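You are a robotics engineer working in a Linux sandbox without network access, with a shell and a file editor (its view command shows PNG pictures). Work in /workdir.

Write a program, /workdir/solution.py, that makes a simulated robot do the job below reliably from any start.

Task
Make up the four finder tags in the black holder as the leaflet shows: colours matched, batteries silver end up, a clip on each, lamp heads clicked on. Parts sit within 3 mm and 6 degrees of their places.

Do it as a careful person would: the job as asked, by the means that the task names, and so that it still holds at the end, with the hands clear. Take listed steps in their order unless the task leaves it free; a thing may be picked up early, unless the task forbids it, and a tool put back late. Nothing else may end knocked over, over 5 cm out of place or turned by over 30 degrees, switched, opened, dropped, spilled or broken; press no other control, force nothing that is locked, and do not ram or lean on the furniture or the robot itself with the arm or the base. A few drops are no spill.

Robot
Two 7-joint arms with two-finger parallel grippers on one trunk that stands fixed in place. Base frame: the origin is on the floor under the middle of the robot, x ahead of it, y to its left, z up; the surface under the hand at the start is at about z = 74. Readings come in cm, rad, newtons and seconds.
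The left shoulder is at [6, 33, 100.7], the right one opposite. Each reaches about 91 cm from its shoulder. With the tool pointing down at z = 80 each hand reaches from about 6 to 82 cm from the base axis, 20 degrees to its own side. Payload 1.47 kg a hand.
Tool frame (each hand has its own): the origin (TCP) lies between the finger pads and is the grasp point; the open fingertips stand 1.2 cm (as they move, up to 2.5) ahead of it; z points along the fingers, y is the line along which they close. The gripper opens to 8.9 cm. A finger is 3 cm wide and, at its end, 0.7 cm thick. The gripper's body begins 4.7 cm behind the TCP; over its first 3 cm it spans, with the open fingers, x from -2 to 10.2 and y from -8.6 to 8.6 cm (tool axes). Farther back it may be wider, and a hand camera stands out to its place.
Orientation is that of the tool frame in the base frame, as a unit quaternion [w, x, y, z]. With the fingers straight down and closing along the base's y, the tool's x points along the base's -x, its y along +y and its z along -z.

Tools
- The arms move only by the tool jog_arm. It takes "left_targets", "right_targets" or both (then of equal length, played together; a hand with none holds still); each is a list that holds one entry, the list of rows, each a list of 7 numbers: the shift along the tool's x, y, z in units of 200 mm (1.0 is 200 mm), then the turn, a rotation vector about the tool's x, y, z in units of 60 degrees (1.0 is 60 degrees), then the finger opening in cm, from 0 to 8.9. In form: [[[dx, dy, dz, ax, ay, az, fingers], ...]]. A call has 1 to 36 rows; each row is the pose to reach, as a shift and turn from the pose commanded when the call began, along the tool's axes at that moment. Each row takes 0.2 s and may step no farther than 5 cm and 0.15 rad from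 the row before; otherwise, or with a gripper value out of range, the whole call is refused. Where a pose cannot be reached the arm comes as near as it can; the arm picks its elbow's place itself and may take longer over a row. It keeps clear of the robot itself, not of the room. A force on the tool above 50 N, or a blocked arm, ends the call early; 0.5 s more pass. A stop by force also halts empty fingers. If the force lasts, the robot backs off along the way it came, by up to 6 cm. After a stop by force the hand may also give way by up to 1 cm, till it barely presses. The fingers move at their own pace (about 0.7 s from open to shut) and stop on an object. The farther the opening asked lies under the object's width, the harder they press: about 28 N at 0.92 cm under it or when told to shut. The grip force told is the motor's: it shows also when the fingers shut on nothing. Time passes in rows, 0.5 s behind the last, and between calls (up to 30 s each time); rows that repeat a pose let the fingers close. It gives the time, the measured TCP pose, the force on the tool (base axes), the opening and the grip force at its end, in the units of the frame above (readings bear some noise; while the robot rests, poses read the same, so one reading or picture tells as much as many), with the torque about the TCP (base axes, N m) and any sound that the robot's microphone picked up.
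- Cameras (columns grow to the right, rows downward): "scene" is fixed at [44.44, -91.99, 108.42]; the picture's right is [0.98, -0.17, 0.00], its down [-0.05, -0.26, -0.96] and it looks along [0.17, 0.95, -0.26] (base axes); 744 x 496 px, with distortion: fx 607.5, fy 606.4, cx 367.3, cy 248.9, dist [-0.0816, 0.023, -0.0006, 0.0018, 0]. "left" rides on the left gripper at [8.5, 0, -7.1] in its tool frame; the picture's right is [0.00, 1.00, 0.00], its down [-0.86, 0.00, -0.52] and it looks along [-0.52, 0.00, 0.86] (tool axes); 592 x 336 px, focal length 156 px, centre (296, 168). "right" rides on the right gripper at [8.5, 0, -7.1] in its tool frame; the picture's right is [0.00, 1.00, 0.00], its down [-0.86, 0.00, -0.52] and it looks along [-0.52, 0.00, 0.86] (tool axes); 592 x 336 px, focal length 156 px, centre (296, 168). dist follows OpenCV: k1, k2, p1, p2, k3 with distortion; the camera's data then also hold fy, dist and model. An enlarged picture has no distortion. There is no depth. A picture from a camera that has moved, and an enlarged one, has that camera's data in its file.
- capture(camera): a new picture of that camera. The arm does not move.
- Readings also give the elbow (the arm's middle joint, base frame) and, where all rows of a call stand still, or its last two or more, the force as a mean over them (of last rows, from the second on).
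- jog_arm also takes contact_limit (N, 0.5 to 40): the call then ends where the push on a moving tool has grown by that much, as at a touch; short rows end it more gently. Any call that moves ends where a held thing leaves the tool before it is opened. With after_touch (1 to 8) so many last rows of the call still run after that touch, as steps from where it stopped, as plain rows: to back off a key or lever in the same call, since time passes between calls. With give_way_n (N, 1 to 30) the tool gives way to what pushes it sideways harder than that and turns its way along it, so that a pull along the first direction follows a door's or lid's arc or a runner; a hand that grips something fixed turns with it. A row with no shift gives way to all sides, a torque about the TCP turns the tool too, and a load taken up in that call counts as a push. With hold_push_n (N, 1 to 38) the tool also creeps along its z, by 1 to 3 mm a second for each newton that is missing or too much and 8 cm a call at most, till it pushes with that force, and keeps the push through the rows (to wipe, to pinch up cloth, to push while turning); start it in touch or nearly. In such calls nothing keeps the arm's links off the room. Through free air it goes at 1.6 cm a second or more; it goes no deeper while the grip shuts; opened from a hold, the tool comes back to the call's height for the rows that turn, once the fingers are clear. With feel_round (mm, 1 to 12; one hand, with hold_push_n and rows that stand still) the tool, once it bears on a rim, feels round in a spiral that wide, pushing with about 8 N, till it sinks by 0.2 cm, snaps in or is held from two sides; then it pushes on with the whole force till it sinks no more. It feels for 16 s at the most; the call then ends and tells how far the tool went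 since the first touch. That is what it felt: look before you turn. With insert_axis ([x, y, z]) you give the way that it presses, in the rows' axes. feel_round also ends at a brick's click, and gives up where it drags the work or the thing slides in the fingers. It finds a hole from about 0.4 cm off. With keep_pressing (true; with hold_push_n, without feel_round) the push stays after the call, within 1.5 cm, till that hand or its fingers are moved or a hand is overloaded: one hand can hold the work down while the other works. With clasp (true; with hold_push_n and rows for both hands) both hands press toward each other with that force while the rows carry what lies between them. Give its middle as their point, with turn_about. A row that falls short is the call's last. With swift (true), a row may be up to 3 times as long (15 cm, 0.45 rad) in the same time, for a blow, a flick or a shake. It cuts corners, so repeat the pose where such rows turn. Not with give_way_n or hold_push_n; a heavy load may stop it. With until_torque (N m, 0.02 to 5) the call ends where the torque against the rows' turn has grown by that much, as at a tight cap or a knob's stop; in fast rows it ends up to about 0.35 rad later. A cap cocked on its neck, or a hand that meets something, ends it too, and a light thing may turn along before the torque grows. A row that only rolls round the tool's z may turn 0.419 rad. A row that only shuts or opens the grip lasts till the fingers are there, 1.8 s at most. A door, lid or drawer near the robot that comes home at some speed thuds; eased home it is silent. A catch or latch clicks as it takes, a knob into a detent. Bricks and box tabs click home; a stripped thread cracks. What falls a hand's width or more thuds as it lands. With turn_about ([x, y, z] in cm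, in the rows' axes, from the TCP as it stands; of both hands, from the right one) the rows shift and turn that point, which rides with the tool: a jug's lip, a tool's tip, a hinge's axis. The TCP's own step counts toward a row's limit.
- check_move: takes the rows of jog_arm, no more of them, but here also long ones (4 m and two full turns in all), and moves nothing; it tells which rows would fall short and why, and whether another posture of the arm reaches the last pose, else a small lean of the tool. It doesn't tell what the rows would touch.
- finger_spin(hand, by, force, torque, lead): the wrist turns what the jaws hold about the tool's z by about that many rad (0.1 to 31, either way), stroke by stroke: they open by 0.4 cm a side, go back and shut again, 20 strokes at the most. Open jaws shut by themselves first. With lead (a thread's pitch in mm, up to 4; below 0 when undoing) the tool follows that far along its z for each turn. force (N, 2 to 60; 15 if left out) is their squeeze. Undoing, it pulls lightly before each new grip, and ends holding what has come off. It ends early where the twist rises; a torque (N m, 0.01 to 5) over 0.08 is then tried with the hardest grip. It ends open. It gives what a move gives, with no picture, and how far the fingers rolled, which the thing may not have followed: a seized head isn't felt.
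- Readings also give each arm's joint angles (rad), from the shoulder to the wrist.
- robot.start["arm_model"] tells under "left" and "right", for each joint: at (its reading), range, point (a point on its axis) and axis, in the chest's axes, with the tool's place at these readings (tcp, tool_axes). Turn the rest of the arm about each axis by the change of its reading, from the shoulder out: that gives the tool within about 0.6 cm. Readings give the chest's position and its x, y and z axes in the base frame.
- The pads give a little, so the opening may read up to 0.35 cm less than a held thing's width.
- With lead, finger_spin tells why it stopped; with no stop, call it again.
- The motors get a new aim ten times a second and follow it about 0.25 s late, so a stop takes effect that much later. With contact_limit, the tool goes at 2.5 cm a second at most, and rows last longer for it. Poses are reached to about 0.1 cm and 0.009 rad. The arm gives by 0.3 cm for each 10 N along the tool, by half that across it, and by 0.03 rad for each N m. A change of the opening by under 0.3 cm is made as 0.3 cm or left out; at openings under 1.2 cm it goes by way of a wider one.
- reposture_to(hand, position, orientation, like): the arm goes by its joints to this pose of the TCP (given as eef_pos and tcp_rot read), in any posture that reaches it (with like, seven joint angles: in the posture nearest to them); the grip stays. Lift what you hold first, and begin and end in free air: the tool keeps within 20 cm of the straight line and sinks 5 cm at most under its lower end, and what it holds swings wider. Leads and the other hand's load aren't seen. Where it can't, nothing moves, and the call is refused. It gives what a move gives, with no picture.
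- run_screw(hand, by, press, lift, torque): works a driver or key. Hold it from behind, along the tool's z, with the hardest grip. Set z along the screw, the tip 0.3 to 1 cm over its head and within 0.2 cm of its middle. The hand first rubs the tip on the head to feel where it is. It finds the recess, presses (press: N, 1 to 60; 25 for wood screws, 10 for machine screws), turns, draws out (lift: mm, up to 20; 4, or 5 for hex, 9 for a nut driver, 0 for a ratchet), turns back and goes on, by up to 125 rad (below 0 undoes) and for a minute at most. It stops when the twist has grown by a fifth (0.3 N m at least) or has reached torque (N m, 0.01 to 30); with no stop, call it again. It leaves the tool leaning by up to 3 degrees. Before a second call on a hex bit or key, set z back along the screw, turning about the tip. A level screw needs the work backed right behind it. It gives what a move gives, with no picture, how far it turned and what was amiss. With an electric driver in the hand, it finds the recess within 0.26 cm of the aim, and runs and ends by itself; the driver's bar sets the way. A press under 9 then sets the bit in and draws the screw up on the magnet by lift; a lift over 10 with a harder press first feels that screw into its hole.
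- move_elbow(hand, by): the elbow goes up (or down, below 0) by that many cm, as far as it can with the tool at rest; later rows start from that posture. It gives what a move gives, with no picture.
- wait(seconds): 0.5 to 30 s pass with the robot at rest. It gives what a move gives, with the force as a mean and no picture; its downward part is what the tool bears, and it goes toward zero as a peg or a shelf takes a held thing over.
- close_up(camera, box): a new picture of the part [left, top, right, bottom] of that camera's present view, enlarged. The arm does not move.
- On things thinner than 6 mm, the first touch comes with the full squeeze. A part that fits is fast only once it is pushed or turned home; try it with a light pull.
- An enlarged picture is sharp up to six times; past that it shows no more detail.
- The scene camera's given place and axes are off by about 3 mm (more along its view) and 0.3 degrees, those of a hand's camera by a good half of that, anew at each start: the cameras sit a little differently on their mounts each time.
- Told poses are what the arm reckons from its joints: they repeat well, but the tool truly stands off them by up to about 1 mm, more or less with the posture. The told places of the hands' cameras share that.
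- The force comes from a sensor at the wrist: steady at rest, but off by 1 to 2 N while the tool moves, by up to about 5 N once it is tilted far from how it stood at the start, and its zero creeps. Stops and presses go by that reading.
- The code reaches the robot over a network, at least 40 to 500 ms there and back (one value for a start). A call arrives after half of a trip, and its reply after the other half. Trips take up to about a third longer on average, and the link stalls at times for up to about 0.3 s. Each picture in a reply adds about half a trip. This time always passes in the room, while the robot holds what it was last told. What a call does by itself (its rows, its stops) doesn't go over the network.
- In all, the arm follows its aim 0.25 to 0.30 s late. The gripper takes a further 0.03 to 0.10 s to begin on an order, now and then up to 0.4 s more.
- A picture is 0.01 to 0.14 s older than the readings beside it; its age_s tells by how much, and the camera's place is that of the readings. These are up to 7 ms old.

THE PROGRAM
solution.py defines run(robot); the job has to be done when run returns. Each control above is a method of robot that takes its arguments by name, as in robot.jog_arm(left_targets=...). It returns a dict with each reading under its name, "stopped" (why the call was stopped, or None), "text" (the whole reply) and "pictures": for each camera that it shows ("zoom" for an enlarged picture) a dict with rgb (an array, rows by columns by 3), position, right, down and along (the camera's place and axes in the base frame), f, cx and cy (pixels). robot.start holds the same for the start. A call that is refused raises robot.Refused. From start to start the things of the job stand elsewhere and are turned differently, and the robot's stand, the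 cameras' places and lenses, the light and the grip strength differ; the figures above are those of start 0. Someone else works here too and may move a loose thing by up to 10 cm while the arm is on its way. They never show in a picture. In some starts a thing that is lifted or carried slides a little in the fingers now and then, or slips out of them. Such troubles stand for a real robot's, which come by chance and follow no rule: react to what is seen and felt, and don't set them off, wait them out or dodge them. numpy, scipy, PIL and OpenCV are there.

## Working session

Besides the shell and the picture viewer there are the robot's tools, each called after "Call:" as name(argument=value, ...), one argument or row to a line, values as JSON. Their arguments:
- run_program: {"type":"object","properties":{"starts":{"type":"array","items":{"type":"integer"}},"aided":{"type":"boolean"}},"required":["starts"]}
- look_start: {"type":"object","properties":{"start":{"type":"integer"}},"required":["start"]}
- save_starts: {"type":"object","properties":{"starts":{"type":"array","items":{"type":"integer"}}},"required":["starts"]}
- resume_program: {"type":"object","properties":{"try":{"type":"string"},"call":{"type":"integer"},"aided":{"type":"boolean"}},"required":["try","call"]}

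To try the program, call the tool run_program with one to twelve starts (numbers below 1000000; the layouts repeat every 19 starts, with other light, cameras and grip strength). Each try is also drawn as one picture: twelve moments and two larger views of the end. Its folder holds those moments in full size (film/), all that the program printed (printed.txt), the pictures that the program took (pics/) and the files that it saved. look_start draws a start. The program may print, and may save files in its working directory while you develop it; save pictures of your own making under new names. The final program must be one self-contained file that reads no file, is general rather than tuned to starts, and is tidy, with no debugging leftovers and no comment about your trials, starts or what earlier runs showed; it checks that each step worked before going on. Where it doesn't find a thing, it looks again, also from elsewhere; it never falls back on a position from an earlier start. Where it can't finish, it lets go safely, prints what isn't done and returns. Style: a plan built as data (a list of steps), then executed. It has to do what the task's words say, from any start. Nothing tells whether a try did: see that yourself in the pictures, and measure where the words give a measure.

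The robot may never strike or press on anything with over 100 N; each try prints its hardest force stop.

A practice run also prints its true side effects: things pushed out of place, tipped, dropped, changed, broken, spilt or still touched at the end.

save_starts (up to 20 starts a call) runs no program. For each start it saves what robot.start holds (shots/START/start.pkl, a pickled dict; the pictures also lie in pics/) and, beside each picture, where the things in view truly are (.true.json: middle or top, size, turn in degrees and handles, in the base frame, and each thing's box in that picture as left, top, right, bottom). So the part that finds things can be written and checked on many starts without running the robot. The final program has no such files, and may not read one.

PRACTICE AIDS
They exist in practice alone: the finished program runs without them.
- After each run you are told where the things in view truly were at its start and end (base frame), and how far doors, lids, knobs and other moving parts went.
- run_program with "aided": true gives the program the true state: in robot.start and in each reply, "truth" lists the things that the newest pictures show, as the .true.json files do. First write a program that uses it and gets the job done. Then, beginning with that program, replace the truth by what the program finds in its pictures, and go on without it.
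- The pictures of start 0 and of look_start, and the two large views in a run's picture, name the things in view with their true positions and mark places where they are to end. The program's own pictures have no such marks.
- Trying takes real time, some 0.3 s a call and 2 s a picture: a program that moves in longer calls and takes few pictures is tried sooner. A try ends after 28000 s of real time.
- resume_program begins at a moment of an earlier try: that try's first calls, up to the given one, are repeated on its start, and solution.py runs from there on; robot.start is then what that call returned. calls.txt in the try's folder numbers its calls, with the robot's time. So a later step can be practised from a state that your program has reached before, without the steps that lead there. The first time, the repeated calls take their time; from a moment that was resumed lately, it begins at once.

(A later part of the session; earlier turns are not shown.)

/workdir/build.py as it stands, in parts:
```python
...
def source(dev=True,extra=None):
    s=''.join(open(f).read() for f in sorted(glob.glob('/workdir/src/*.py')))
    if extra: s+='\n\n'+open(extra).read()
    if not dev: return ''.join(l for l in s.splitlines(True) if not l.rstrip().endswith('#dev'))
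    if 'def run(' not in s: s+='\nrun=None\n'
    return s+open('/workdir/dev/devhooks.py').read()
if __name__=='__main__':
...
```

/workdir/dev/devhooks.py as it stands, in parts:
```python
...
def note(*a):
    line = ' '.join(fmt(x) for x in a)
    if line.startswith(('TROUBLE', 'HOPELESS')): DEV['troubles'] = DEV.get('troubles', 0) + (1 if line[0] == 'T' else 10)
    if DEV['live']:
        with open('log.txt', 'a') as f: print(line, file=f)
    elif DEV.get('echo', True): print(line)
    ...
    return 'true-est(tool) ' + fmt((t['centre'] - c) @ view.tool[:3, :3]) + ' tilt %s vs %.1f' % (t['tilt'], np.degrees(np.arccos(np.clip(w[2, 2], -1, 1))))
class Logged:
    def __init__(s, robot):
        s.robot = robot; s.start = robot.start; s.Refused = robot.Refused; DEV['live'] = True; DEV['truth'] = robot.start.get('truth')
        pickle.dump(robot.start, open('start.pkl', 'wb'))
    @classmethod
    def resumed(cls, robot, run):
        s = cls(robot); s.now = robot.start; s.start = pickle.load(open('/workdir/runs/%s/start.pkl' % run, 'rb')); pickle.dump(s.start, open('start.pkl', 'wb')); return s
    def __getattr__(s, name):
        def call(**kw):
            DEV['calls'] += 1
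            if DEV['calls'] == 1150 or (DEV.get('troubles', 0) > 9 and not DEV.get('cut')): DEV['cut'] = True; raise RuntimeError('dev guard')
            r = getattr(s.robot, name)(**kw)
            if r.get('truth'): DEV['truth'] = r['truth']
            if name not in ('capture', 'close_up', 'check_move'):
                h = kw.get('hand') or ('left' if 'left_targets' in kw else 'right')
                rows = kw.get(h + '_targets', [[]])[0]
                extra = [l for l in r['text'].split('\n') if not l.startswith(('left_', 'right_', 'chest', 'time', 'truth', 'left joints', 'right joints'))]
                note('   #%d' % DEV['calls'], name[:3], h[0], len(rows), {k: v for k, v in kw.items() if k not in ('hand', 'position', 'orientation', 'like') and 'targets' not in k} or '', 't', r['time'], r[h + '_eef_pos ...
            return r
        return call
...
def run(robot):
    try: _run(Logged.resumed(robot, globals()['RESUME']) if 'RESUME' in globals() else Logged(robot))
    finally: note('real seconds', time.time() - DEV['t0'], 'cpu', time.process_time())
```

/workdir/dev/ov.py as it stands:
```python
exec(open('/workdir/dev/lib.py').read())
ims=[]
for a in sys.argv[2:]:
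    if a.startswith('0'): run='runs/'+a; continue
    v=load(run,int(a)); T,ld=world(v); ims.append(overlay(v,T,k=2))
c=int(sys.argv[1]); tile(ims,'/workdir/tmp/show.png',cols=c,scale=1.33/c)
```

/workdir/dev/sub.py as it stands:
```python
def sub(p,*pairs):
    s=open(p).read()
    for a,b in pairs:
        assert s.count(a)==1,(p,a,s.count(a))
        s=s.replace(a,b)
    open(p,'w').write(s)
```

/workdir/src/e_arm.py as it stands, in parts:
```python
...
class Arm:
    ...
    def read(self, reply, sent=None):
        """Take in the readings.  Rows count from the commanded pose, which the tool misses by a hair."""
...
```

Call:
run_program(
  starts=[1,9,10,11],
  aided=true,
)

```text
start 1: the program crashed; ended at 520 s after 318 calls; force stops 0; side effects: none; picture: runs/016_start1/film.png
truly, at the start (base frame, cm): tag barrel middle [67.2, -1.9, 77.2], turned -130.0 degrees; battery middle [61.1, 18.3, 76.7], turned -90.0 degrees; parcel clip middle [66.5, 2.7, 75.2], turned 27.0 degrees; tag barrel middle [64.4, 8.0, 77.2], turned -5.0 degrees; battery middle [61.1, 13.1, 76.7], turned -90.0 degrees; parcel clip middle [46.6, 0.8, 74.4], turned 28.0 degrees; tag barrel middle [63.6, 27.8, 77.2], turned 99.0 degrees; battery middle [61.1, 7.9, 76.7], turned -90.0 degrees; parcel clip middle [52.3, -23.9, 74.4], turned -144.0 degrees; tag barrel middle [48.8, -13.7, 77.2], turned 130.0 degrees; battery middle [61.1, 2.7, 76.7], turned -90.0 degrees; parcel clip middle [63.5, -14.4, 75.7], turned 43.0 degrees; lamp head middle [54.4, 2.4, 75.3], turned -28.0 degrees; lamp head middle [71.0, -22.6, 75.3], turned -40.0 degrees; lamp head middle [52.0, -6.4, 75.3], turned 119.0 degrees; lamp head middle [63.3, -6.8, 75.3], turned -139.0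 degrees
truly, at the end (base frame, cm): tag barrel middle [72.1, 5.4, 77.8], turned -117.0 degrees; battery middle [72.1, -13.3, 79.6], turned -139.0 degrees; parcel clip middle [66.5, 2.7, 75.2], turned 27.0 degrees; tag barrel middle [72.1, -0.8, 77.8], turned 9.0 degrees; battery middle [72.1, -7.1, 79.6], turned -99.0 degrees; parcel clip middle [72.0, 5.4, 78.7], turned -89.0 degrees; tag barrel middle [72.1, -7.0, 77.8], turned 114.0 degrees; battery middle [72.1, 5.4, 79.6], turned -100.0 degrees; parcel clip middle [72.0, -0.7, 78.7], turned -89.0 degrees; tag barrel middle [72.1, -13.2, 77.8], turned 116.0 degrees; battery middle [72.1, -0.7, 79.6], turned -107.0 degrees; parcel clip middle [63.5, -14.4, 75.7], turned 43.0 degrees; lamp head middle [54.4, 2.4, 75.3], turned -28.0 degrees; lamp head middle [71.0, -22.6, 75.3], turned -40.0 degrees; lamp head middle [52.0, -6.4, 75.3], turned 119.0 degrees; lamp head middle [63.3, -6.8, 75.3], turned -139.0 degrees
 again
there is no way to take a clip for the green tag; trying again
there is no way to take a clip for the green tag; trying again
there is no way to take a clip for the green tag; trying again
there is no way to take a clip for the green tag
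Not done: lamp head of the red tag, lamp head of the yellow tag, clip of the green tag, lamp head of the green tag, clip of the blue tag, lamp head of the blue tag
Traceback (most recent call last):
  File "solution.py", line 2267, in run
    try: _run(Logged.resumed(robot, globals()['RESUME']) if 'RESUME' in globals() else Logged(robot))
         ~~~~^^^^^^^^^^^^^^^^^^^^^^^^^^^^^^^^^^^^^^^^^^^^^^^^^^^^^^^^^^^^^^^^^^^^^^^^^^^^^^^^^^^^^^^^
  File "solution.py", line 2194, in run
    execute(job, PLAN)
    ~~~~~~~^^^^^^^^^^^
  File "solution.py", line 2181, in execute
    job.carry_out(step)
    ~~~~~~~~~~~~~^^^^^^
  File "solution.py", line 2138, in carry_out
    self.recover()
    ~~~~~~~~~~~~^^
  File "solution.py", line 2056, in recover
    self.inspect(part)
    ~~~~~~~~~~~~^^^^^^
  File "solution.py", line 1444, in inspect
    views = self.close_views(spot, part.shape.radius + 1.5, part)
  File "solution.py", line 1436, in close_views
    self.look_from(*self.viewpoint(point, 19.5, slants, target, unlike))
    ~~~~~~~~~~~~~~^^^^^^^^^^^^^^^^^^^^^^^^^^^^^^^^^^^^^^^^^^^^^^^^^^^^^^
  File "solution.py", line 1422, in look_from
    self.travel(tool, loosely=True)
    ~~~~~~~~~~~^^^^^^^^^^^^^^^^^^^^
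  File "solution.py", line 1375, in travel
    arm.go(*self.route(target), target, pace=pace)
    ~~~~~~^^^^^^^^^^^^^^^^^^^^^^^^^^^^^^^^^^^^^^^^
  File "solution.py", line 964, in go
    stopped = self.follow(self.line(waypoints, pace) + [waypoints[-1]])
  File "solution.py", line 941, in follow
    self.read(self.robot.jog_arm(**{self.side + "_targets": self.rows(sent)}, **options), sent[-1])
              ~~~~~~~~~~~~~~~~~~^^^^^^^^^^^^^^^^^^^^^^^^^^^^^^^^^^^^^^^^^^^^^^^^^^^^^^^^
  File "solution.py", line 2255, in call
    if DEV['calls'] == 1150 or (DEV.get('troubles', 0) > 9 and not DEV.get('cut')): DEV['cut'] = True; raise RuntimeError('dev guard')
                                                                                                       ^^^^^^^^^^^^^^^^^^^^^^^^^^^^^^^
RuntimeError: dev guard

start 9: the program ran to its end; ended at 983 s after 636 calls; force stops 0; side effects: none; picture: runs/016_start9/film.png
truly, at the start (base frame, cm): tag barrel middle [49.7, 4.5, 77.2], turned 86.0 degrees; battery middle [51.1, 23.3, 76.7], turned -90.0 degrees; parcel clip middle [56.2, 13.4, 74.4], turned 102.0 degrees; tag barrel middle [67.8, 18.0, 77.2], turned -160.0 degrees; battery middle [51.1, 18.1, 76.7], turned -90.0 degrees; parcel clip middle [57.8, -11.0, 74.4], turned 24.0 degrees; tag barrel middle [43.9, -9.8, 77.2], turned -88.0 degrees; battery middle [51.1, 12.9, 76.7], turned -90.0 degrees; parcel clip middle [39.6, -1.9, 74.4], turned -46.0 degrees; tag barrel middle [54.8, 32.3, 77.2], turned -29.0 degrees; battery middle [51.1, 7.7, 76.7], turned -90.0 degrees; parcel clip middle [59.0, 8.1, 75.8], turned -42.0 degrees; lamp head middle [42.7, -16.4, 75.3], turned -163.0 degrees; lamp head middle [62.2, -20.2, 75.3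], turned -121.0 degrees; lamp head middle [42.9, 11.2, 75.3], turned -158.0 degrees; lamp head middle [55.1, 0.4, 75.3], turned -100.0 degrees
truly, at the end (base frame, cm): tag barrel middle [62.1, 10.3, 77.8], turned -153.0 degrees; parcel clip middle [62.0, 10.3, 78.7], turned -87.0 degrees; tag barrel middle [62.1, -2.1, 77.8], turned -79.0 degrees; parcel clip middle [62.0, -2.1, 78.7], turned -96.0 degrees; tag barrel middle [62.2, -8.3, 77.8], turned -43.0 degrees; parcel clip middle [62.0, -8.3, 78.7], turned -87.0 degrees; lamp head middle [62.1, -2.1, 82.5], turned -84.0 degrees; lamp head middle [62.2, -8.3, 82.5], turned -163.0 degrees; white plug middle [38.6, 48.0, 74.5], turned -180.0 degrees; yellow plug middle [46.8, 52.7, 74.6], turned -180.0 degrees; green plug middle [42.7, 38.6, 74.5], turned -180.0 degrees; purple plug middle [50.9, 40.9, 74.5], turned -180.0 degrees; red plug middle [55.0, 51.8, 74.6], turned -180.0 degrees; steel roller middle [55.7, -45.0, 76.4], turned 0.0 degrees
it found no way there; nothing moved; trying again
it found no way there; nothing moved; trying again
All four tags are made up.

start 10: the program crashed; ended at 500 s after 340 calls; force stops 0; side effects: none; picture: runs/016_start10/film.png
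truly, at the start (base frame, cm): tag barrel middle [42.7, 25.4, 77.2], turned -136.0 degrees; battery middle [51.1, 18.3, 76.7], turned -90.0 degrees; parcel clip middle [59.7, -16.2, 75.2], turned -63.0 degrees; tag barrel middle [39.8, 6.6, 77.2], turned 121.0 degrees; battery middle [51.1, 13.1, 76.7], turned -90.0 degrees; parcel clip middle [40.0, -11.7, 74.4], turned -26.0 degrees; tag barrel middle [58.1, 19.4, 77.2], turned 155.0 degrees; battery middle [51.1, 7.9, 76.7], turned -90.0 degrees; parcel clip middle [41.7, -18.2, 74.4], turned 60.0 degrees; tag barrel middle [47.1, 11.4, 77.2], turned 132.0 degrees; battery middle [51.1, 2.7, 76.7], turned -90.0 degrees; parcel clip middle [61.3, -28.0, 74.4], turned 82.0 degrees; lamp head middle [42.6, -4.1, 75.3], turned 49.0 degrees; lamp head middle [49.9, -5.6, 75.3], turned -46.0 degrees; lamp head middle [34.7, -3.4, 75.3], turned -143.0 degrees; lamp head middle [68.7, -25.1, 75.3], turned -135.0 degrees
truly, at the end (base frame, cm): tag barrel middle [62.1, 5.4, 77.8], turned -151.0 degrees; battery middle [62.1, -13.3, 79.6], turned -120.0 degrees; parcel clip middle [59.7, -16.2, 75.2], turned -63.0 degrees; tag barrel middle [62.1, -0.9, 77.8], turned 136.0 degrees; battery middle [62.1, -7.1, 79.6], turned -97.0 degrees; parcel clip middle [61.9, 5.4, 78.7], turned -89.0 degrees; tag barrel middle [62.1, -7.1, 77.8], turned 124.0 degrees; battery middle [62.1, 5.4, 79.6], turned -77.0 degrees; parcel clip middle [61.9, -0.9, 78.7], turned -89.0 degrees; tag barrel middle [62.1, -13.3, 77.8], turned 132.0 degrees; battery middle [62.2, -0.9, 79.6], turned -79.0 degrees; parcel clip middle [61.9, -7.1, 78.7], turned -91.0 degrees; lamp head middle [42.6, -4.1, 75.3], turned 49.0 degrees; lamp head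 middle [49.9, -5.6, 75.3], turned -46.0 degrees; lamp head middle [34.7, -3.4, 75.3], turned -143.0 degrees; lamp head middle [68.7, -25.1, 75.3], turned -135.0 degrees
ip for the blue tag; trying again
there is no way to take a clip for the blue tag; trying again
there is no way to take a clip for the blue tag; trying again
there is no way to take a clip for the blue tag; trying again
there is no way to take a clip for the blue tag
Not done: lamp head of the red tag, lamp head of the yellow tag, lamp head of the green tag, clip of the blue tag, lamp head of the blue tag
Traceback (most recent call last):
  File "solution.py", line 2267, in run
    try: _run(Logged.resumed(robot, globals()['RESUME']) if 'RESUME' in globals() else Logged(robot))
         ~~~~^^^^^^^^^^^^^^^^^^^^^^^^^^^^^^^^^^^^^^^^^^^^^^^^^^^^^^^^^^^^^^^^^^^^^^^^^^^^^^^^^^^^^^^^
  File "solution.py", line 2194, in run
    execute(job, PLAN)
    ~~~~~~~^^^^^^^^^^^
  File "solution.py", line 2181, in execute
    job.carry_out(step)
    ~~~~~~~~~~~~~^^^^^^
  File "solution.py", line 2138, in carry_out
    self.recover()
    ~~~~~~~~~~~~^^
  File "solution.py", line 2056, in recover
    self.inspect(part)
    ~~~~~~~~~~~~^^^^^^
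  File "solution.py", line 1444, in inspect
    views = self.close_views(spot, part.shape.radius + 1.5, part)
  File "solution.py", line 1436, in close_views
    self.look_from(*self.viewpoint(point, 19.5, slants, target, unlike))
    ~~~~~~~~~~~~~~^^^^^^^^^^^^^^^^^^^^^^^^^^^^^^^^^^^^^^^^^^^^^^^^^^^^^^
  File "solution.py", line 1422, in look_from
    self.travel(tool, loosely=True)
    ~~~~~~~~~~~^^^^^^^^^^^^^^^^^^^^
  File "solution.py", line 1375, in travel
    arm.go(*self.route(target), target, pace=pace)
    ~~~~~~^^^^^^^^^^^^^^^^^^^^^^^^^^^^^^^^^^^^^^^^
  File "solution.py", line 964, in go
    stopped = self.follow(self.line(waypoints, pace) + [waypoints[-1]])
  File "solution.py", line 941, in follow
    self.read(self.robot.jog_arm(**{self.side + "_targets": self.rows(sent)}, **options), sent[-1])
              ~~~~~~~~~~~~~~~~~~^^^^^^^^^^^^^^^^^^^^^^^^^^^^^^^^^^^^^^^^^^^^^^^^^^^^^^^^
  File "solution.py", line 2255, in call
    if DEV['calls'] == 1150 or (DEV.get('troubles', 0) > 9 and not DEV.get('cut')): DEV['cut'] = True; raise RuntimeError('dev guard')
                                                                                                       ^^^^^^^^^^^^^^^^^^^^^^^^^^^^^^^
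RuntimeError: dev guard

start 11: the program ran to its end; ended at 978 s after 594 calls; force stops 0; side effects: none; picture: runs/016_start11/film.png
truly, at the start (base frame, cm): tag barrel middle [39.1, 19.5, 77.2], turned -77.0 degrees; battery middle [46.1, 18.3, 76.7], turned -90.0 degrees; parcel clip middle [53.9, -11.8, 75.8], turned -73.0 degrees; tag barrel middle [31.9, -5.8, 77.2], turned -112.0 degrees; battery middle [46.1, 13.1, 76.7], turned -90.0 degrees; parcel clip middle [35.8, -21.4, 74.4], turned 46.0 degrees; tag barrel middle [43.7, 25.1, 77.2], turned -95.0 degrees; battery middle [46.1, 7.9, 76.7], turned -90.0 degrees; parcel clip middle [51.3, 7.4, 74.4], turned -175.0 degrees; tag barrel middle [34.3, 0.6, 77.2], turned 15.0 degrees; battery middle [46.1, 2.7, 76.7], turned -90.0 degrees; parcel clip middle [63.1, -29.9, 74.4], turned -69.0 degrees; lamp head middle [46.2, -31.0, 75.3], turned 65.0 degrees; lamp head middle [41.3, 5.8, 75.3], turned 137.0 degrees; lamp head middle [49.6, -24.4, 75.3], turned -90.0 degrees; lamp head middle [46.1, -4.5, 75.3], turned 170.0 degrees
truly, at the end (base frame, cm): tag barrel middle [57.2, 5.3, 77.8], turned -78.0 degrees; battery middle [57.1, -13.2, 79.6], turned -95.0 degrees; parcel clip middle [57.1, 5.4, 78.7], turned -91.0 degrees; tag barrel middle [57.2, -0.8, 77.8], turned -81.0 degrees; battery middle [57.1, -7.0, 79.6], turned -105.0 degrees; parcel clip middle [57.0, -7.0, 78.7], turned -89.0 degrees; tag barrel middle [57.2, -7.0, 77.8], turned -124.0 degrees; battery middle [57.1, -0.8, 79.6], turned -69.0 degrees; parcel clip middle [57.0, -13.2, 78.7], turned -89.0 degrees; tag barrel middle [57.1, -13.2, 77.8], turned 31.0 degrees; battery middle [57.2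, 5.3, 79.6], turned -86.0 degrees; parcel clip middle [57.0, -0.8, 78.7], turned -88.0 degrees; lamp head middle [57.2, 5.3, 82.5], turned 150.0 degrees; lamp head middle [57.2, -0.8, 82.5], turned 94.0 degrees; lamp head middle [57.2, -7.0, 82.5], turned 162.0 degrees; lamp head middle [57.1, -13.2, 82.5], turned -74.0 degrees
it found no way there; nothing moved; trying again
the red lamp head can't be fitted as it is held; trying again
it found no way there; nothing moved; trying again
All four tags are made up.
```

```bash
cd /workdir; python - <<'E'
exec(open('dev/sub.py').read())
sub('dev/devhooks.py',("raise RuntimeError('dev guard')","raise Guard()"),("class Logged:","class Guard(BaseException): pass\nclass Logged:"),
("    finally: note('real","    except Guard: print('cut by the dev guard')\n    finally: note('real"))
E
python dev/brief.py 016_start9 016_start11 | grep -v ' fit [0-2]\.' | cut -c1-150; python dev/brief.py 016_start1 016_start10 | grep -v ' fit [0-2]\.' | cut -c1-150 | uniq -f2; grep -h 'inspect\|near the' runs/016_start1/log.txt runs/016_start10/log.txt | cut -c1-100 | tail -32 | sed -n '1~2p'
```

```text
== 016_start9
   v20 peck 2
   v21 peck 3
   v30 peck 2
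   v39 peck 2
   v40 peck 3
M v43 #130 blue clip r aside 12.8 lean 42 spin 0
M v94 #270 red clip r fit 3.47 lean 42 spin 0
   v102 peck 2
M v105 #306 yellow clip r fit 4.03 lean 42 spin 15
M v115 #338 green clip r fit 3.23 lean 42 spin 0
   v123 #361   not easy 7.501 [7.3]
   v123 #361   not easy 7.501 [7.3]
M v125 #365 blue clip r fit 4.81 lean 0 spin 55
   v133 peck 2
   v134 peck 3
M v139 #406 red red lamp head l fit 4.61 lean 70 spin 0
      fell short; swing
   v145 #423 TROUBLE it found no way there; nothing moved
M v148 #435 red red lamp head l fit 4.33 lean 80 spin 0
   v155 base red barrel 0.99 5.12 [0.00 -0.00 -0.00] [-0.15 -0.14]
      short after press -0.572 False [-3.300 2.600 17.90]
M v157 #474 yellow yellow lamp head r fit 4.67 lean 80 spin 0
   v164 base yellow barrel 0.99 12.90 [-0.02 0.04 0.00] [0.41 -0.24]
M v165 #508 green green lamp head r fit 4.36 lean 70 spin 0
   v172 base green barrel 0.99 6.72 [-0.02 -0.05 -0.00] [-0.14 -0.07]
      short after press -0.336 False [-2.500 -2.100 19.50]
   v174 #551   not easy 14.431 [4.5]
   v174 #551   not easy 14.431 [4.5]
M v174 #551 blue blue lamp head l aside 5.04 lean 90 spin 0
M v181 #572 blue blue lamp head l fit 3.76 lean 80 spin 0
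M v188 #594 blue blue lamp head l fit 3.78 lean 80 spin 0
   v195 base blue barrel 0.99 6.03 [0.00 -0.01 -0.00] [-0.60 -0.30]
   v199 verify clip 0.83 [-0.14 0.08 -0.02] -5.68
   v200 #636 real seconds 991.718 cpu 145.890
== 016_start11
   v32 load green barrel 0.64 183.02 [0.07 -0.00 -0.00] [-0.42 0.08 0.00] true-est(tool) [0.18 -0.05 -0.12] tilt 0 vs 0.1
   v51 load battery 0.69 94.99 [0.01 0.00 0.02] [-0.07 1.46 -0.03] true-est(tool) [0.21 0.04 -0.14] tilt 3 vs 2.7
   v59 load battery 0.58 92.20 [0.01 -0.01 0.00] [0.42 2.23 0.12] true-est(tool) [0.17 -0.00 -0.07] tilt 3 vs 3.7
   v75 load battery 0.76 89.26 [0.00 0.01 0.01] [-0.63 0.49 -0.18] true-est(tool) [0.17 -0.04 -0.09] tilt 2 vs 1.9
M v78 #203 red clip l fit 4.04 lean 0 spin 15
M v92 #241 yellow clip r fit 3.16 lean 42 spin 0
   v96 load clip 0.52 189.24 [0.12 0.00 -0.03] [1.45 -0.07 -0.76] true-est(tool) [0.13 -0.05 -0.08] tilt 42 vs 42.9
M v102 #266 green clip r fit 3.78 lean 42 spin 0
   v110 verify clip 0.86 [-0.07 -0.02 -0.05] 9.18
   v115 #298   not easy None [5.9]
   v115 #298   not easy None [5.9]
   v117 #304   not easy None [5.9]
M v117 #304 blue clip r aside 7.64 lean 42 spin 0
   v122 load clip 0.75 196.12 [0.02 -0.00 0.07] [-0.14 3.00 0.10] true-est(tool) [-0.03 0.06 -0.11] tilt 42 vs 39.4
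M v124 #327 blue clip r fit 3.53 lean 42 spin 0
   v136 #356   not easy 5.380 [0.9]
   v136 #356   not easy 7.753 [1.2]
   v136 #356   not easy 17.153 [4.0]
M v136 #356 blue blue lamp head r fit 4.58 lean 60 spin 0
   v143 base blue barrel 0.91 0.88 [-0.09 0.00 0.00] [-0.45 0.19]
   v144 base blue barrel 0.92 1.14 [-0.11 -0.00 -0.00] [-0.43 0.20]
   v144 peck 2
   v145 #392   not easy 5.380 [0.9]
M v145 #392 red red lamp head r fit 5.38 lean 80 spin 0
   v149 #402 TROUBLE it found no way there; nothing moved
M v152 #414 red red lamp head r fit 3.75 lean 80 spin 0
   v157 load red lamp head 0.68 122.94 [0.01 -0.00 0.43] [-0.01 -16.73 -0.18] true-est(tool) [0.05 0.00 -0.03] tilt 16 vs 15.8
   v158 #426 TROUBLE the red lamp head can't be fitted as it is held
M v161 #441 red red lamp head r fit 3.72 lean 80 spin 0
   v165 #451 TROUBLE it found no way there; nothing moved
M v168 #463 red red lamp head r fit 3.81 lean 80 spin 0
   v175 base red barrel 0.99 4.54 [-0.00 -0.00 -0.00] [-1.80 1.05]
   v176 #490   not easy 7.753 [1.2]
M v176 #490 yellow yellow lamp head r aside 1.73 lean 90 spin 0
M v183 #510 yellow yellow lamp head r fit 3.86 lean 60 spin 0
   v190 base yellow barrel 0.67 2.09 [0.09 0.17 0.00] [0.02 0.24]
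   v191 #536   not easy 17.153 [4.0]
M v191 #536 green green lamp head r aside 4.54 lean 90 spin 0
   v196 load green lamp head 0.54 144.80 [0.01 0.00 -0.04] [0.00 1.35 -0.01] true-est(tool) [0.05 0.06 -0.09] tilt 90 vs 90.3
M v198 #559 green green lamp head r fit 3.93 lean 60 spin 0
   v204 base green barrel 0.59 61.00 [-0.01 0.06 -0.00] [-0.50 -0.78]
   v205 base green barrel 0.92 1.30 [-0.00 0.10 -0.00] [-0.47 -0.68]
   v210 #594 real seconds 954.973 cpu 148.387
== 016_start1
   v14 #29 lost clip
   v41 load red barrel 0.74 150.36 [-0.03 -0.00 -0.00] [0.03 -0.58 0.01] true-est(tool) [0.05 0.19 -0.04] tilt 1 vs 1.0
   v60 verify battery 0.60 [0.08 0.01 0.34]
   v81 load battery 0.72 101.83 [-0.09 0.01 0.10] [-0.03 2.06 -0.02] true-est(tool) [0.17 0.12 -0.21] tilt 1 vs 2.4
   v83 load battery 0.73 100.68 [-0.05 -0.00 0.05] [-0.00 0.25 -0.00] true-est(tool) [0.19 0.11 -0.21] tilt 1 vs 0.5
M v86 #221 red clip r fit 3.19 lean 42 spin 0
   v94 peck 2
M v97 #258 yellow clip r fit 3.39 lean 42 spin 0
   v101 load clip 0.64 189.20 [0.07 -0.01 -0.03] [1.77 0.19 -0.52] true-est(tool) [0.18 0.04 -0.06] tilt 42 vs 42.4
   v105 #277   not easy None [0, 7.0]
   v107 #281   not easy None [0, 0]
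   v107 #281 TROUBLE there is no way to take a clip for the green tag
   v111 #291   not easy None [0, 0]
   v123 #315 HOPELESS there is no way to take a clip for the green tag
   v123 #319 real seconds 525.611 cpu 113.557
== 016_start10
   v64 load battery 0.85 71.45 [0.06 0.00 0.15] [-0.56 3.43 -0.09] true-est(tool) [0.15 -0.07 -0.15] tilt 0 vs 2.7
   v72 load battery 0.87 71.49 [0.04 -0.00 0.17] [-0.94 3.31 -0.21] true-est(tool) [0.12 -0.02 -0.12] tilt 0 vs 2.8
M v78 #210 red clip r fit 3.70 lean 42 spin 0
M v92 #248 yellow clip r fit 3.45 lean 42 spin 0
   v100 peck 2
   v101 peck 3
   v102 peck 4
   v103 #290   not easy 5.520 [0, 4.8]
   v103 #290   not easy 5.803 [0, 4.8]
   v103 #290   not easy 5.520 [0, 4.8]
   v105 #296   not easy 5.665 [4.9, 0]
M v105 #296 green clip r fit 5.66 lean -33 spin -0
   v109 load clip 0.70 210.05 [0.12 -0.00 0.03] [-0.82 0.13 -1.21] true-est(tool) [0.27 -0.00 -0.09] tilt 43 vs 42.4
   v113 #320   not easy None [0]
   v113 #320 TROUBLE there is no way to take a clip for the blue tag
   v115 #325   not easy None [0]
   v121 #337 HOPELESS there is no way to take a clip for the blue tag
   v121 #341 real seconds 507.094 cpu 90.203
inspect clip 0.398 [72.91 29.86 74.76]z[-0.647 0.200 0.736]x[0.701 -0.222 0.677]
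  near the hole clip 22.000
  near the hole clip 22.000
inspect clip 0.850 [46.11 1.526 74.75]z[-0.313 0.598 0.738]x[0.345 -0.652 0.675]
inspect clip 0.825 [64.14 -14.68 75.33]z[0.887 -0.294 -0.355]x[0.088 0.865 -0.495]
inspect clip 0.750 [66.65 2.093 75.24]z[0.463 -0.886 -0.001]x[0.710 0.372 -0.599]
inspect clip 0.756 [66.66 2.116 75.27]z[0.461 -0.887 -0.007]x[0.718 0.378 -0.585]
inspect clip 0.758 [66.67 2.064 75.34]z[0.459 -0.888 -0.006]x[0.694 0.363 -0.621]
inspect clip 0.772 [66.66 2.055 75.38]z[0.460 -0.888 -0.012]x[0.690 0.365 -0.624]
  near the hole clip 22.000
inspect clip 0.762 [40.98 -17.87 74.85]z[-0.585 0.339 0.737]x[0.634 -0.376 0.676]
inspect clip 0.812 [58.69 -16.49 75.19]z[-0.861 -0.508 -0.016]x[0.493 -0.827 -0.272]
inspect clip 0.812 [58.69 -16.47 75.22]z[-0.861 -0.509 -0.017]x[0.493 -0.826 -0.274]
```

```bash
cd /workdir && for r in 016_start9 016_start11; do grep -B7 'found no way' runs/$r/log.txt | grep -v view | cut -c1-200; done; python dev/ov.py 3 016_start1 107 108 109 110 016_start10 114 115
```

```text
load red lamp head 0.772 125.710 [-0.005 -0.001 0.007] [-0.001 -0.010 -0.008] true-est(tool) [0.118 0.052 -0.084] tilt 1 vs 1.1
base red barrel 0.721 60.795 [-0.053 0.020 -0.004] [-0.178 0.768]
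  setting 1.603 16
   #422 jog l 25  t 655.900 [59.34, 15.38, 87.69] w 2.560 g 24.000 F [-1.3, 0.0, -0.7] q [0.11, 1.25, 0.08, 0.42, 0.39, 2.14, -0.72]  left hand out of reach, approached as far as the arm can: row 15 (
  fell short; swing
   #423 jog l 3  t 656.900 [59.06, 15.51, 89.44] w 2.560 g 24.000 F [-1.0, -0.5, -0.5] q [0.09, 1.23, 0.16, 0.42, 0.33, 2.16, -0.7]  left hand out of reach, approached as far as the arm can: row 1 (ro
TROUBLE it found no way there; nothing moved
--
track blue lamp head 0.954 138.279 [0.025 -0.009 0.025] 0.173
   #580 jog l 2  t 901.500 [43.72, 9.24, 77.16] w 2.520 g 22.600 F [-1.2, 0.0, -0.5] q [0.57, 0.37, 0.03, 2.15, -0.14, 0.82, -0.35]  
load blue lamp head 0.855 131.568 [-0.114 -0.006 0.022] [-0.062 0.571 -0.601] true-est(tool) [-0.074 0.014 -0.093] tilt 92 vs 91.4
  setting 2.257 14
  stand off [0.000 0.000 3.000] 3.994
   #582 jog l 5  t 903.700 [43.79, 9.24, 93.25] w 2.520 g 22.400 F [-0.8, -0.4, -1.0] q [0.56, 0.1, 0.05, 1.99, -0.1, 1.24, -0.4]  
TROUBLE it found no way there; nothing moved
track red lamp head 0.846 140.714 [-0.004 0.019 0.030] 0.150
   #400 jog r 2  t 651.000 [46.3, -30.91, 77.16] w 2.560 g 24.200 F [0.0, 0.0, 0.3] q [0.08, 0.22, 0.04, 2.39, -0.31, 0.67, -0.76]  
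load red lamp head 0.594 141.446 [0.129 0.007 -0.033] [0.032 0.010 0.320] true-est(tool) [0.074 0.001 -0.057] tilt 92 vs 92.0
  setting 4.474 9
  stand off [2.118 -2.125 0.125] 4.461
   #402 jog r 5  t 653.400 [46.32, -30.9, 93.1] w 2.560 g 24.000 F [0.2, 0.2, 0.1] q [0.08, -0.09, 0.07, 2.24, -0.19, 1.12, -0.9]  
TROUBLE it found no way there; nothing moved
--
track red lamp head 0.898 137.918 [-0.005 0.048 0.050] 0.925
   #449 jog r 2  t 737.200 [35.34, 10.73, 77.13] w 2.520 g 23.000 F [-0.4, -0.1, 0.3] q [0.81, 0.61, 0.2, 1.76, -0.15, 1.0, 0.04]  
load red lamp head 0.752 134.762 [0.129 0.003 -0.055] [0.040 0.183 0.368] true-est(tool) [0.043 0.021 -0.054] tilt 91 vs 91.1
  setting 2.434 9
  stand off [0.000 0.000 3.000] 4.249
   #451 jog r 5  t 739.600 [35.34, 10.75, 93.09] w 2.520 g 22.000 F [-0.2, 0.2, 0.0] q [0.79, 0.4, 0.24, 1.6, -0.1, 1.37, 0.0]  
TROUBLE it found no way there; nothing moved
```

View /workdir/tmp/show.png

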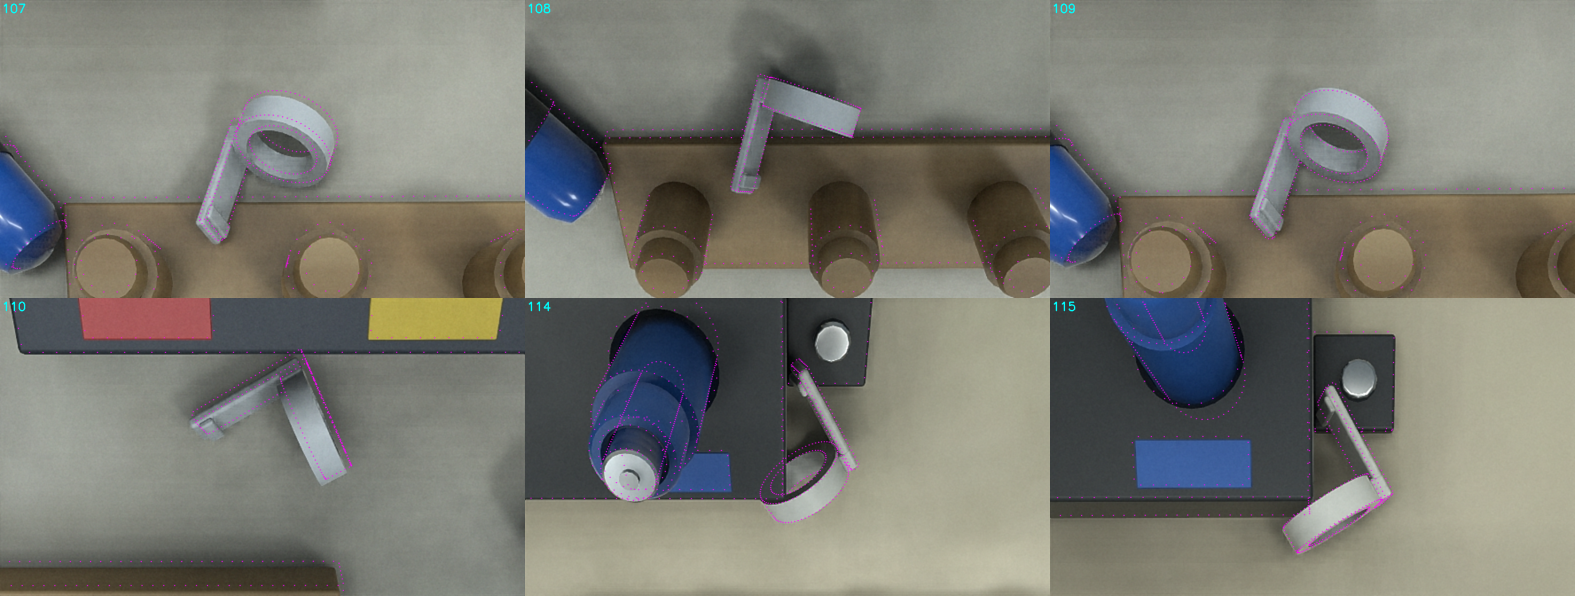

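```bash
cd /workdir && for r in 016_start9 016_start11; do grep 'verify clip\|MOVE.*lamp\|after press\|pressed down' runs/$r/log.txt | sed 's/\[[-0-9. ]*\]z.*lean/ lean/' | cut -c1-90; echo; done; n=$(grep -n 'MOVE green green lamp' runs/016_start9/log.txt | head -1 | cut -d: -f1); sed -n "$((n+22)),$((n+44))p" runs/016_start9/log.txt | sed 's/q \[[^]]*\]//' | cut -c1-120;  python dev/ov.py 3 016_start9 172 173 174 199 200 155
```

```text
verify clip 0.869 [0.060 -0.084 -0.068] -0.359
verify clip 0.872 [-0.005 -0.044 -0.014] -0.271
verify clip 0.877 [0.090 -0.057 -0.078] -0.030
verify clip 0.856 [0.065 -0.003 -0.073] 0.531
verify clip 0.805 [0.008 -0.059 -0.049] -0.311
verify clip 0.810 [-0.006 -0.039 -0.016] -0.333
verify clip 0.862 [0.064 -0.010 -0.103] 0.081
verify clip 0.847 [0.038 -0.045 -0.044] 1.443
MOVE red red lamp head left fit 4.610  lean 70.000 0.900 spin 0.000
MOVE red red lamp head left fit 4.332  lean 80.000 0.900 spin 0.000
  short after press -0.572 False [-3.300 2.600 17.90]
  pressed down True [-1.600 0.900 14.40]
MOVE yellow yellow lamp head right fit 4.672  lean 80.000 0.900 spin 0.000
  short after press -0.429 True [-0.500 -0.400 8.900]
MOVE green green lamp head right fit 4.360  lean 70.000 0.900 spin 0.000
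  short after press -0.336 False [-2.500 -2.100 19.50]
  pressed down True [-1.300 -0.500 16.60]
MOVE blue blue lamp head left aside 5.048  lean 90.000 0.900 spin 0.000
MOVE blue blue lamp head left fit 3.765  lean 80.000 0.900 spin 0.000
MOVE blue blue lamp head left fit 3.786  lean 80.000 0.900 spin 0.000
  short after press -0.843 True [-3.100 2.000 10.30]
verify clip 0.746 [-0.045 0.023 -0.048] 2.497
verify clip 0.730 [-0.124 0.061 -0.044] -0.425
verify clip 0.836 [-0.143 0.087 -0.021] -5.687
verify clip 0.848 [-0.037 0.006 -0.020] 2.606

verify clip 0.814 [-0.014 0.063 -0.064] -0.167
verify clip 0.861 [-0.033 0.068 -0.035] 1.525
verify clip 0.861 [-0.077 -0.020 -0.054] 9.188
verify clip 0.809 [-0.086 0.025 -0.077] 0.091
verify clip 0.860 [-0.044 0.086 -0.040] 0.676
verify clip 0.820 [-0.026 0.053 0.031] -0.151
verify clip 0.814 [-0.061 0.089 -0.017] 0.629
verify clip 0.841 [-0.128 0.025 -0.044] 0.172
verify clip 0.862 [-0.058 0.062 -0.037] 0.635
MOVE blue blue lamp head right fit 4.583  lean 60.000 0.900 spin 0.000
  short after press -0.057 True [-1.100 -0.300 15.60]
MOVE red red lamp head right fit 5.380  lean 80.000 0.900 spin 0.000
MOVE red red lamp head right fit 3.757  lean 80.000 0.900 spin 0.000
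MOVE red red lamp head right fit 3.721  lean 80.000 0.900 spin 0.000
MOVE red red lamp head right fit 3.816  lean 80.000 0.900 spin 0.000
  short after press -0.065 True [-3.400 -2.000 17.70]
MOVE yellow yellow lamp head right aside 1.737  lean 90.000 0.900 spin 0.000
MOVE yellow yellow lamp head right fit 3.866  lean 60.000 0.900 spin 0.000
  short after press 0.018 True [-3.500 -2.500 15.10]
MOVE green green lamp head right aside 4.542  lean 90.000 0.900 spin 0.000
MOVE green green lamp head right fit 3.936  lean 60.000 0.900 spin 0.000
  short after press -0.027 True [-3.700 -2.000 16.50]
verify clip 0.723 [-0.064 0.029 0.141] -1.305
verify clip 0.729 [-0.014 0.028 0.032] 2.262
verify clip 0.763 [-0.048 0.033 0.015] 1.567
verify clip 0.806 [-0.012 0.145 0.000] 0.701

   #523 jog r 5  t 812.800 [62.15, -4.0, 85.48] w 2.560 g 24.600 F [-0.6, -0.4, 0.6]   
   #524 jog r 7 {'contact_limit': 4} t 814.800 [62.19, -4.1, 84.14] w 2.560 g 25.400 F [-0.5, -0.7, 0.2]   
   view 172 f 588
load green lamp head 0.719 130.032 [0.003 0.000 -0.002] [-0.002 -0.030 -0.008] true-est(tool) [-0.056 -0.040 0.066] tilt
base green barrel 0.995 6.723 [-0.028 -0.057 -0.000] [-0.142 -0.078]
   #526 jog r 2  t 816.400 [62.2, -4.1, 84.16] w 2.560 g 24.600 F [-0.5, -0.5, 0.2]   
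   #527 jog r 1  t 817.300 [62.21, -4.1, 84.16] w 2.560 g 24.600 F [-0.4, -0.6, 0.1]   
   #528 jog r 1  t 818.100 [62.3, -4.02, 84.15] w 2.560 g 24.900 F [-0.5, -0.5, 0.1]   
   #529 jog r 1  t 819.000 [62.18, -4.09, 84.16] w 2.560 g 25.200 F [-0.5, -0.6, 0.2]   
   #530 jog r 1  t 819.900 [62.36, -4.13, 84.16] w 2.560 g 25.300 F [-0.5, -0.5, 0.0]   
  start error (0, 0) [-0.054 -0.120 1.085] 0.040
   #531 jog r 15 {'contact_limit': 4} t 822.600 [62.34, -4.09, 83.61] w 2.560 g 25.400 F [-0.6, -0.8, 0.9]  stopped in r
  short [-0.014 -0.100 0.535]
   #532 jog r 7 {'contact_limit': 9} t 824.400 [62.35, -4.02, 83.59] w 2.560 g 25.600 F [-0.1, -0.6, 1.2]  stopped in ro
   #533 jog r 2  t 825.400 [62.35, -4.01, 83.57] w 2.560 g 24.500 F [-0.2, -0.6, 4.2]   
   #534 jog r 2  t 826.500 [62.37, -3.96, 83.55] w 2.560 g 24.600 F [-1.2, -1.4, 9.6]   
   #535 jog r 2  t 827.500 [62.4, -3.97, 83.52] w 2.560 g 25.300 F [-1.5, -1.3, 13.3]   
   #536 jog r 2  t 828.500 [62.42, -3.95, 83.49] w 2.560 g 25.400 F [-2.8, -2.2, 16.9]   
   #537 jog r 2  t 829.600 [62.47, -3.91, 83.38] w 2.600 g 25.500 F [-3.4, -2.6, 20.2]   
   #538 jog r 2  t 830.700 [62.45, -3.94, 82.82] w 2.520 g 24.600 F [-1.1, -1.1, 15.8]   
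   #539 jog r 2  t 831.700 [62.51, -3.95, 82.74] w 2.520 g 24.900 F [-2.5, -2.1, 19.5]   
  short after press -0.336 False [-2.500 -2.100 19.50]
   #540 jog r 2  t 834.000 [62.48, -3.96, 82.78] w 3.360 g 0.000 F [-0.4, -0.3, 0.5]   
```

View /workdir/tmp/show.png

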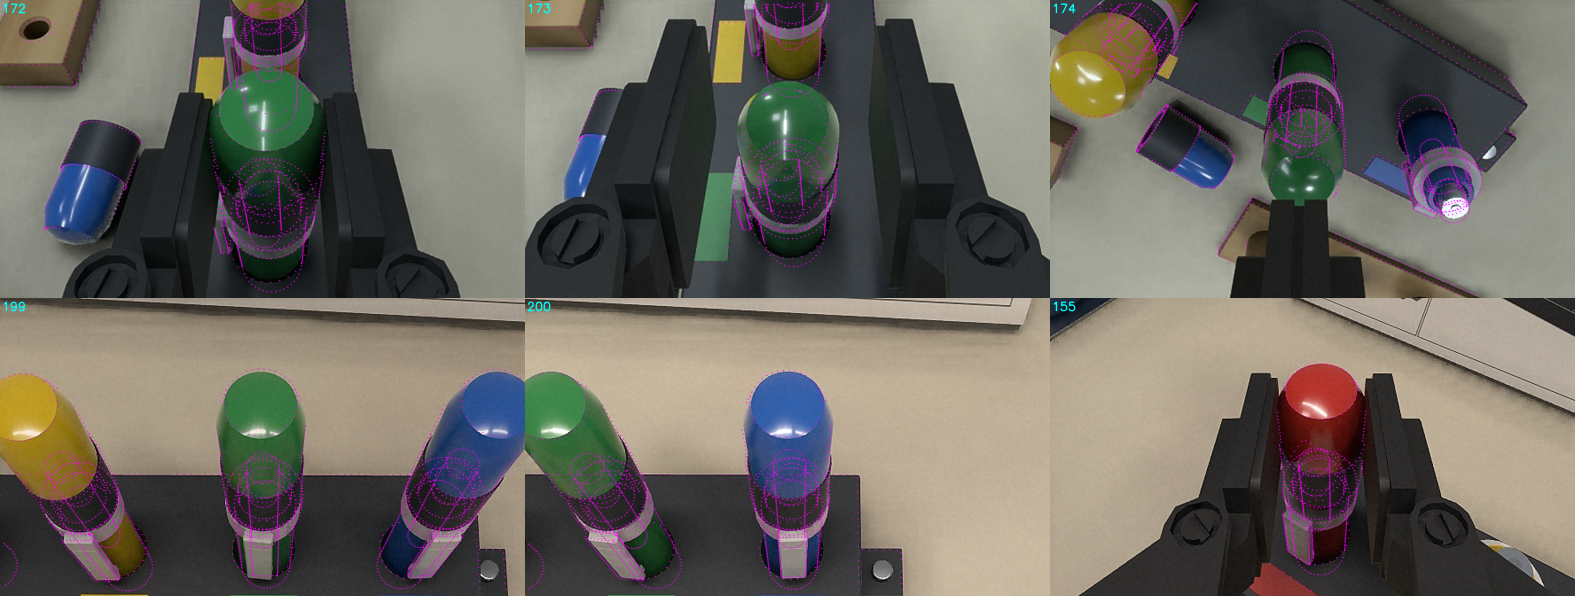

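```bash
cd /workdir && awk '/view 18 /,/view 22 /' runs/016_start9/log.txt | sed 's/q \[[^]]*\]//' | cut -c1-150; for r in 016_start9 016_start11 016_start1 016_start10; do grep '^MOVE\|^  short \[' runs/$r/log.txt | awk '/^MOVE/{k=($3=="clip"||$3=="battery")?$3:$4; printf " | %s", substr(k,1,4); next}{printf " %.2f", $NF+0}' | sed 's/\]//g'; echo; done; python dev/ov.py 3 016_start9 17 18 19 20 21 22
```

```text
   view 18 f 548
base holder 0.906 349.329 [-0.042 0.026 0.011] [0.028 -0.004]
  setting 0.041 8
   #38 jog l 4  t 69.700 [62.29, 10.38, 82.94] w 2.200 g 23.200 F [-0.1, -0.2, 0.2]   
   #39 jog l 4 {'contact_limit': 4} t 71.100 [62.36, 10.36, 82.3] w 2.200 g 23.200 F [0.0, -0.1, -0.1]   
   view 19 f 391
load red barrel 0.863 180.405 [0.004 -0.002 -0.003] [-0.005 0.056 0.001] true-est(tool) [0.028 -0.021 -0.111] tilt 0 vs 0.0
base holder 0.733 342.600 [0.009 -0.029 -0.015] [0.045 -0.103]
   #41 jog l 2  t 72.800 [62.36, 10.36, 82.32] w 2.200 g 23.200 F [0.1, -0.1, -0.1]   
   #42 jog l 1  t 73.700 [62.4, 10.27, 82.32] w 2.200 g 22.900 F [0.0, -0.2, 0.1]   
   #43 jog l 1  t 74.600 [62.35, 10.37, 82.32] w 2.200 g 23.700 F [0.0, -0.2, 0.0]   
   #44 jog l 1  t 75.400 [62.47, 10.42, 82.3] w 2.200 g 23.900 F [-0.2, -0.2, -0.2]   
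   #45 jog l 1  t 76.300 [62.37, 10.37, 82.3] w 2.200 g 22.800 F [-0.2, -0.2, -0.5]   
  start error (0, 0) [0.007 -0.026 2.343] 0.250
   #46 jog l 27 {'contact_limit': 8} t 79.000 [62.31, 10.4, 81.7] w 2.200 g 23.000 F [-0.5, 0.3, 0.3]  stopped in row 10 (left hand): the force on the
  short [0.046 -0.080 1.743]
   #47 jog l 3  t 80.200 [62.32, 10.26, 82.26] w 2.200 g 23.300 F [-0.4, -0.2, -0.1]   
   view 20 f 391
load red barrel 0.854 180.340 [0.003 0.001 0.000] [-0.038 0.010 0.001] true-est(tool) [0.020 0.001 -0.075] tilt 0 vs 0.0
base holder 0.713 341.657 [0.008 0.018 -0.010] [0.057 -0.135]
   #49 jog l 2  t 82.200 [62.43, 10.33, 82.19] w 2.200 g 23.500 F [0.0, -0.2, -0.1]   
   #50 jog l 1  t 83.100 [62.44, 10.34, 82.21] w 2.200 g 23.600 F [0.1, -0.2, -0.1]   
   #51 jog l 1  t 83.900 [62.38, 10.43, 82.23] w 2.200 g 22.600 F [0.3, -0.1, 0.0]   
   #52 jog l 1  t 84.800 [62.42, 10.33, 82.21] w 2.200 g 23.400 F [0.2, -0.2, 0.0]   
   #53 jog l 1  t 85.600 [62.42, 10.34, 82.23] w 2.200 g 22.600 F [0.1, -0.2, 0.0]   
  start error (0, 0) [-0.008 0.032 2.278] 0.369
   #54 jog l 27 {'contact_limit': 8} t 88.800 [62.37, 10.38, 81.72] w 2.200 g 23.100 F [-0.7, -0.1, 0.2]  stopped in row 12 (left hand): the force on 
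  short [0.016 -0.026 1.768]
   #55 jog l 3  t 90.000 [62.33, 10.37, 82.3] w 2.200 g 23.100 F [-0.1, -0.4, 0.1]   
   view 21 f 391
load red barrel 0.875 180.464 [-0.000 -0.002 0.000] [-0.023 -0.002 0.001] true-est(tool) [0.031 -0.004 -0.146] tilt 1 vs 0.2
base holder 0.738 341.545 [0.010 0.008 0.010] [0.070 -0.171]
   #57 jog l 2  t 91.900 [62.27, 10.31, 82.3] w 2.200 g 23.400 F [-0.3, -0.7, -0.3]   
  start error (1, 0) [-0.000 -0.021 2.331] 0.281
   #58 jog l 27 {'contact_limit': 8} t 98.000 [62.3, 10.35, 79.91] w 2.200 g 22.700 F [-2.6, 1.9, 4.8]   
  short [-0.045 -0.034 -0.058]
   #59 jog l 2  t 99.600 [62.29, 10.35, 79.91] w 3.000 g 0.100 F [0.3, -0.7, -0.3]   
   #60 jog l 6  t 101.500 [62.25, 10.31, 85.17] w 3.000 g 0.000 F [-0.2, -0.1, -0.1]   
   view 22 f 477
 | barr 1.74 1.77 -0.06 | barr 1.89 0.06 | barr 1.78 1.73 -0.00 | clip | barr 0.03 | batt 0.01 | batt -0.02 | batt 0.03 | batt -0.04 | clip 1.26 -0.14 | clip -0.07 | clip -0.17 | clip 1.34 1.32 -0.05 | lamp | lamp 0.53 | lamp 0.54 | lamp 0.54 | lamp | lamp | lamp 0.53
 | barr -0.03 | barr -0.02 | barr -0.04 | barr -0.06 | batt 0.04 | batt -0.06 | batt -0.06 | batt -0.02 | clip -0.10 | clip -0.04 | clip -0.05 | clip | clip -0.06 | lamp 0.66 0.12 | lamp | lamp | lamp | lamp 0.17 | lamp | lamp 0.19 | lamp | lamp 0.16
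 | barr 0.04 | barr -0.00 | barr 0.07 | barr 0.03 | batt 0.01 | batt 0.02 | batt -0.03 | batt -0.01 | clip 1.29 -0.10 | clip -0.08
 | barr -0.03 | barr 0.01 | barr -0.03 | barr 0.01 | batt -0.05 | batt -0.08 | batt -0.01 | batt -0.02 | clip -0.10 | clip 1.37 1.38 1.38 -0.03 | clip 0.01
```

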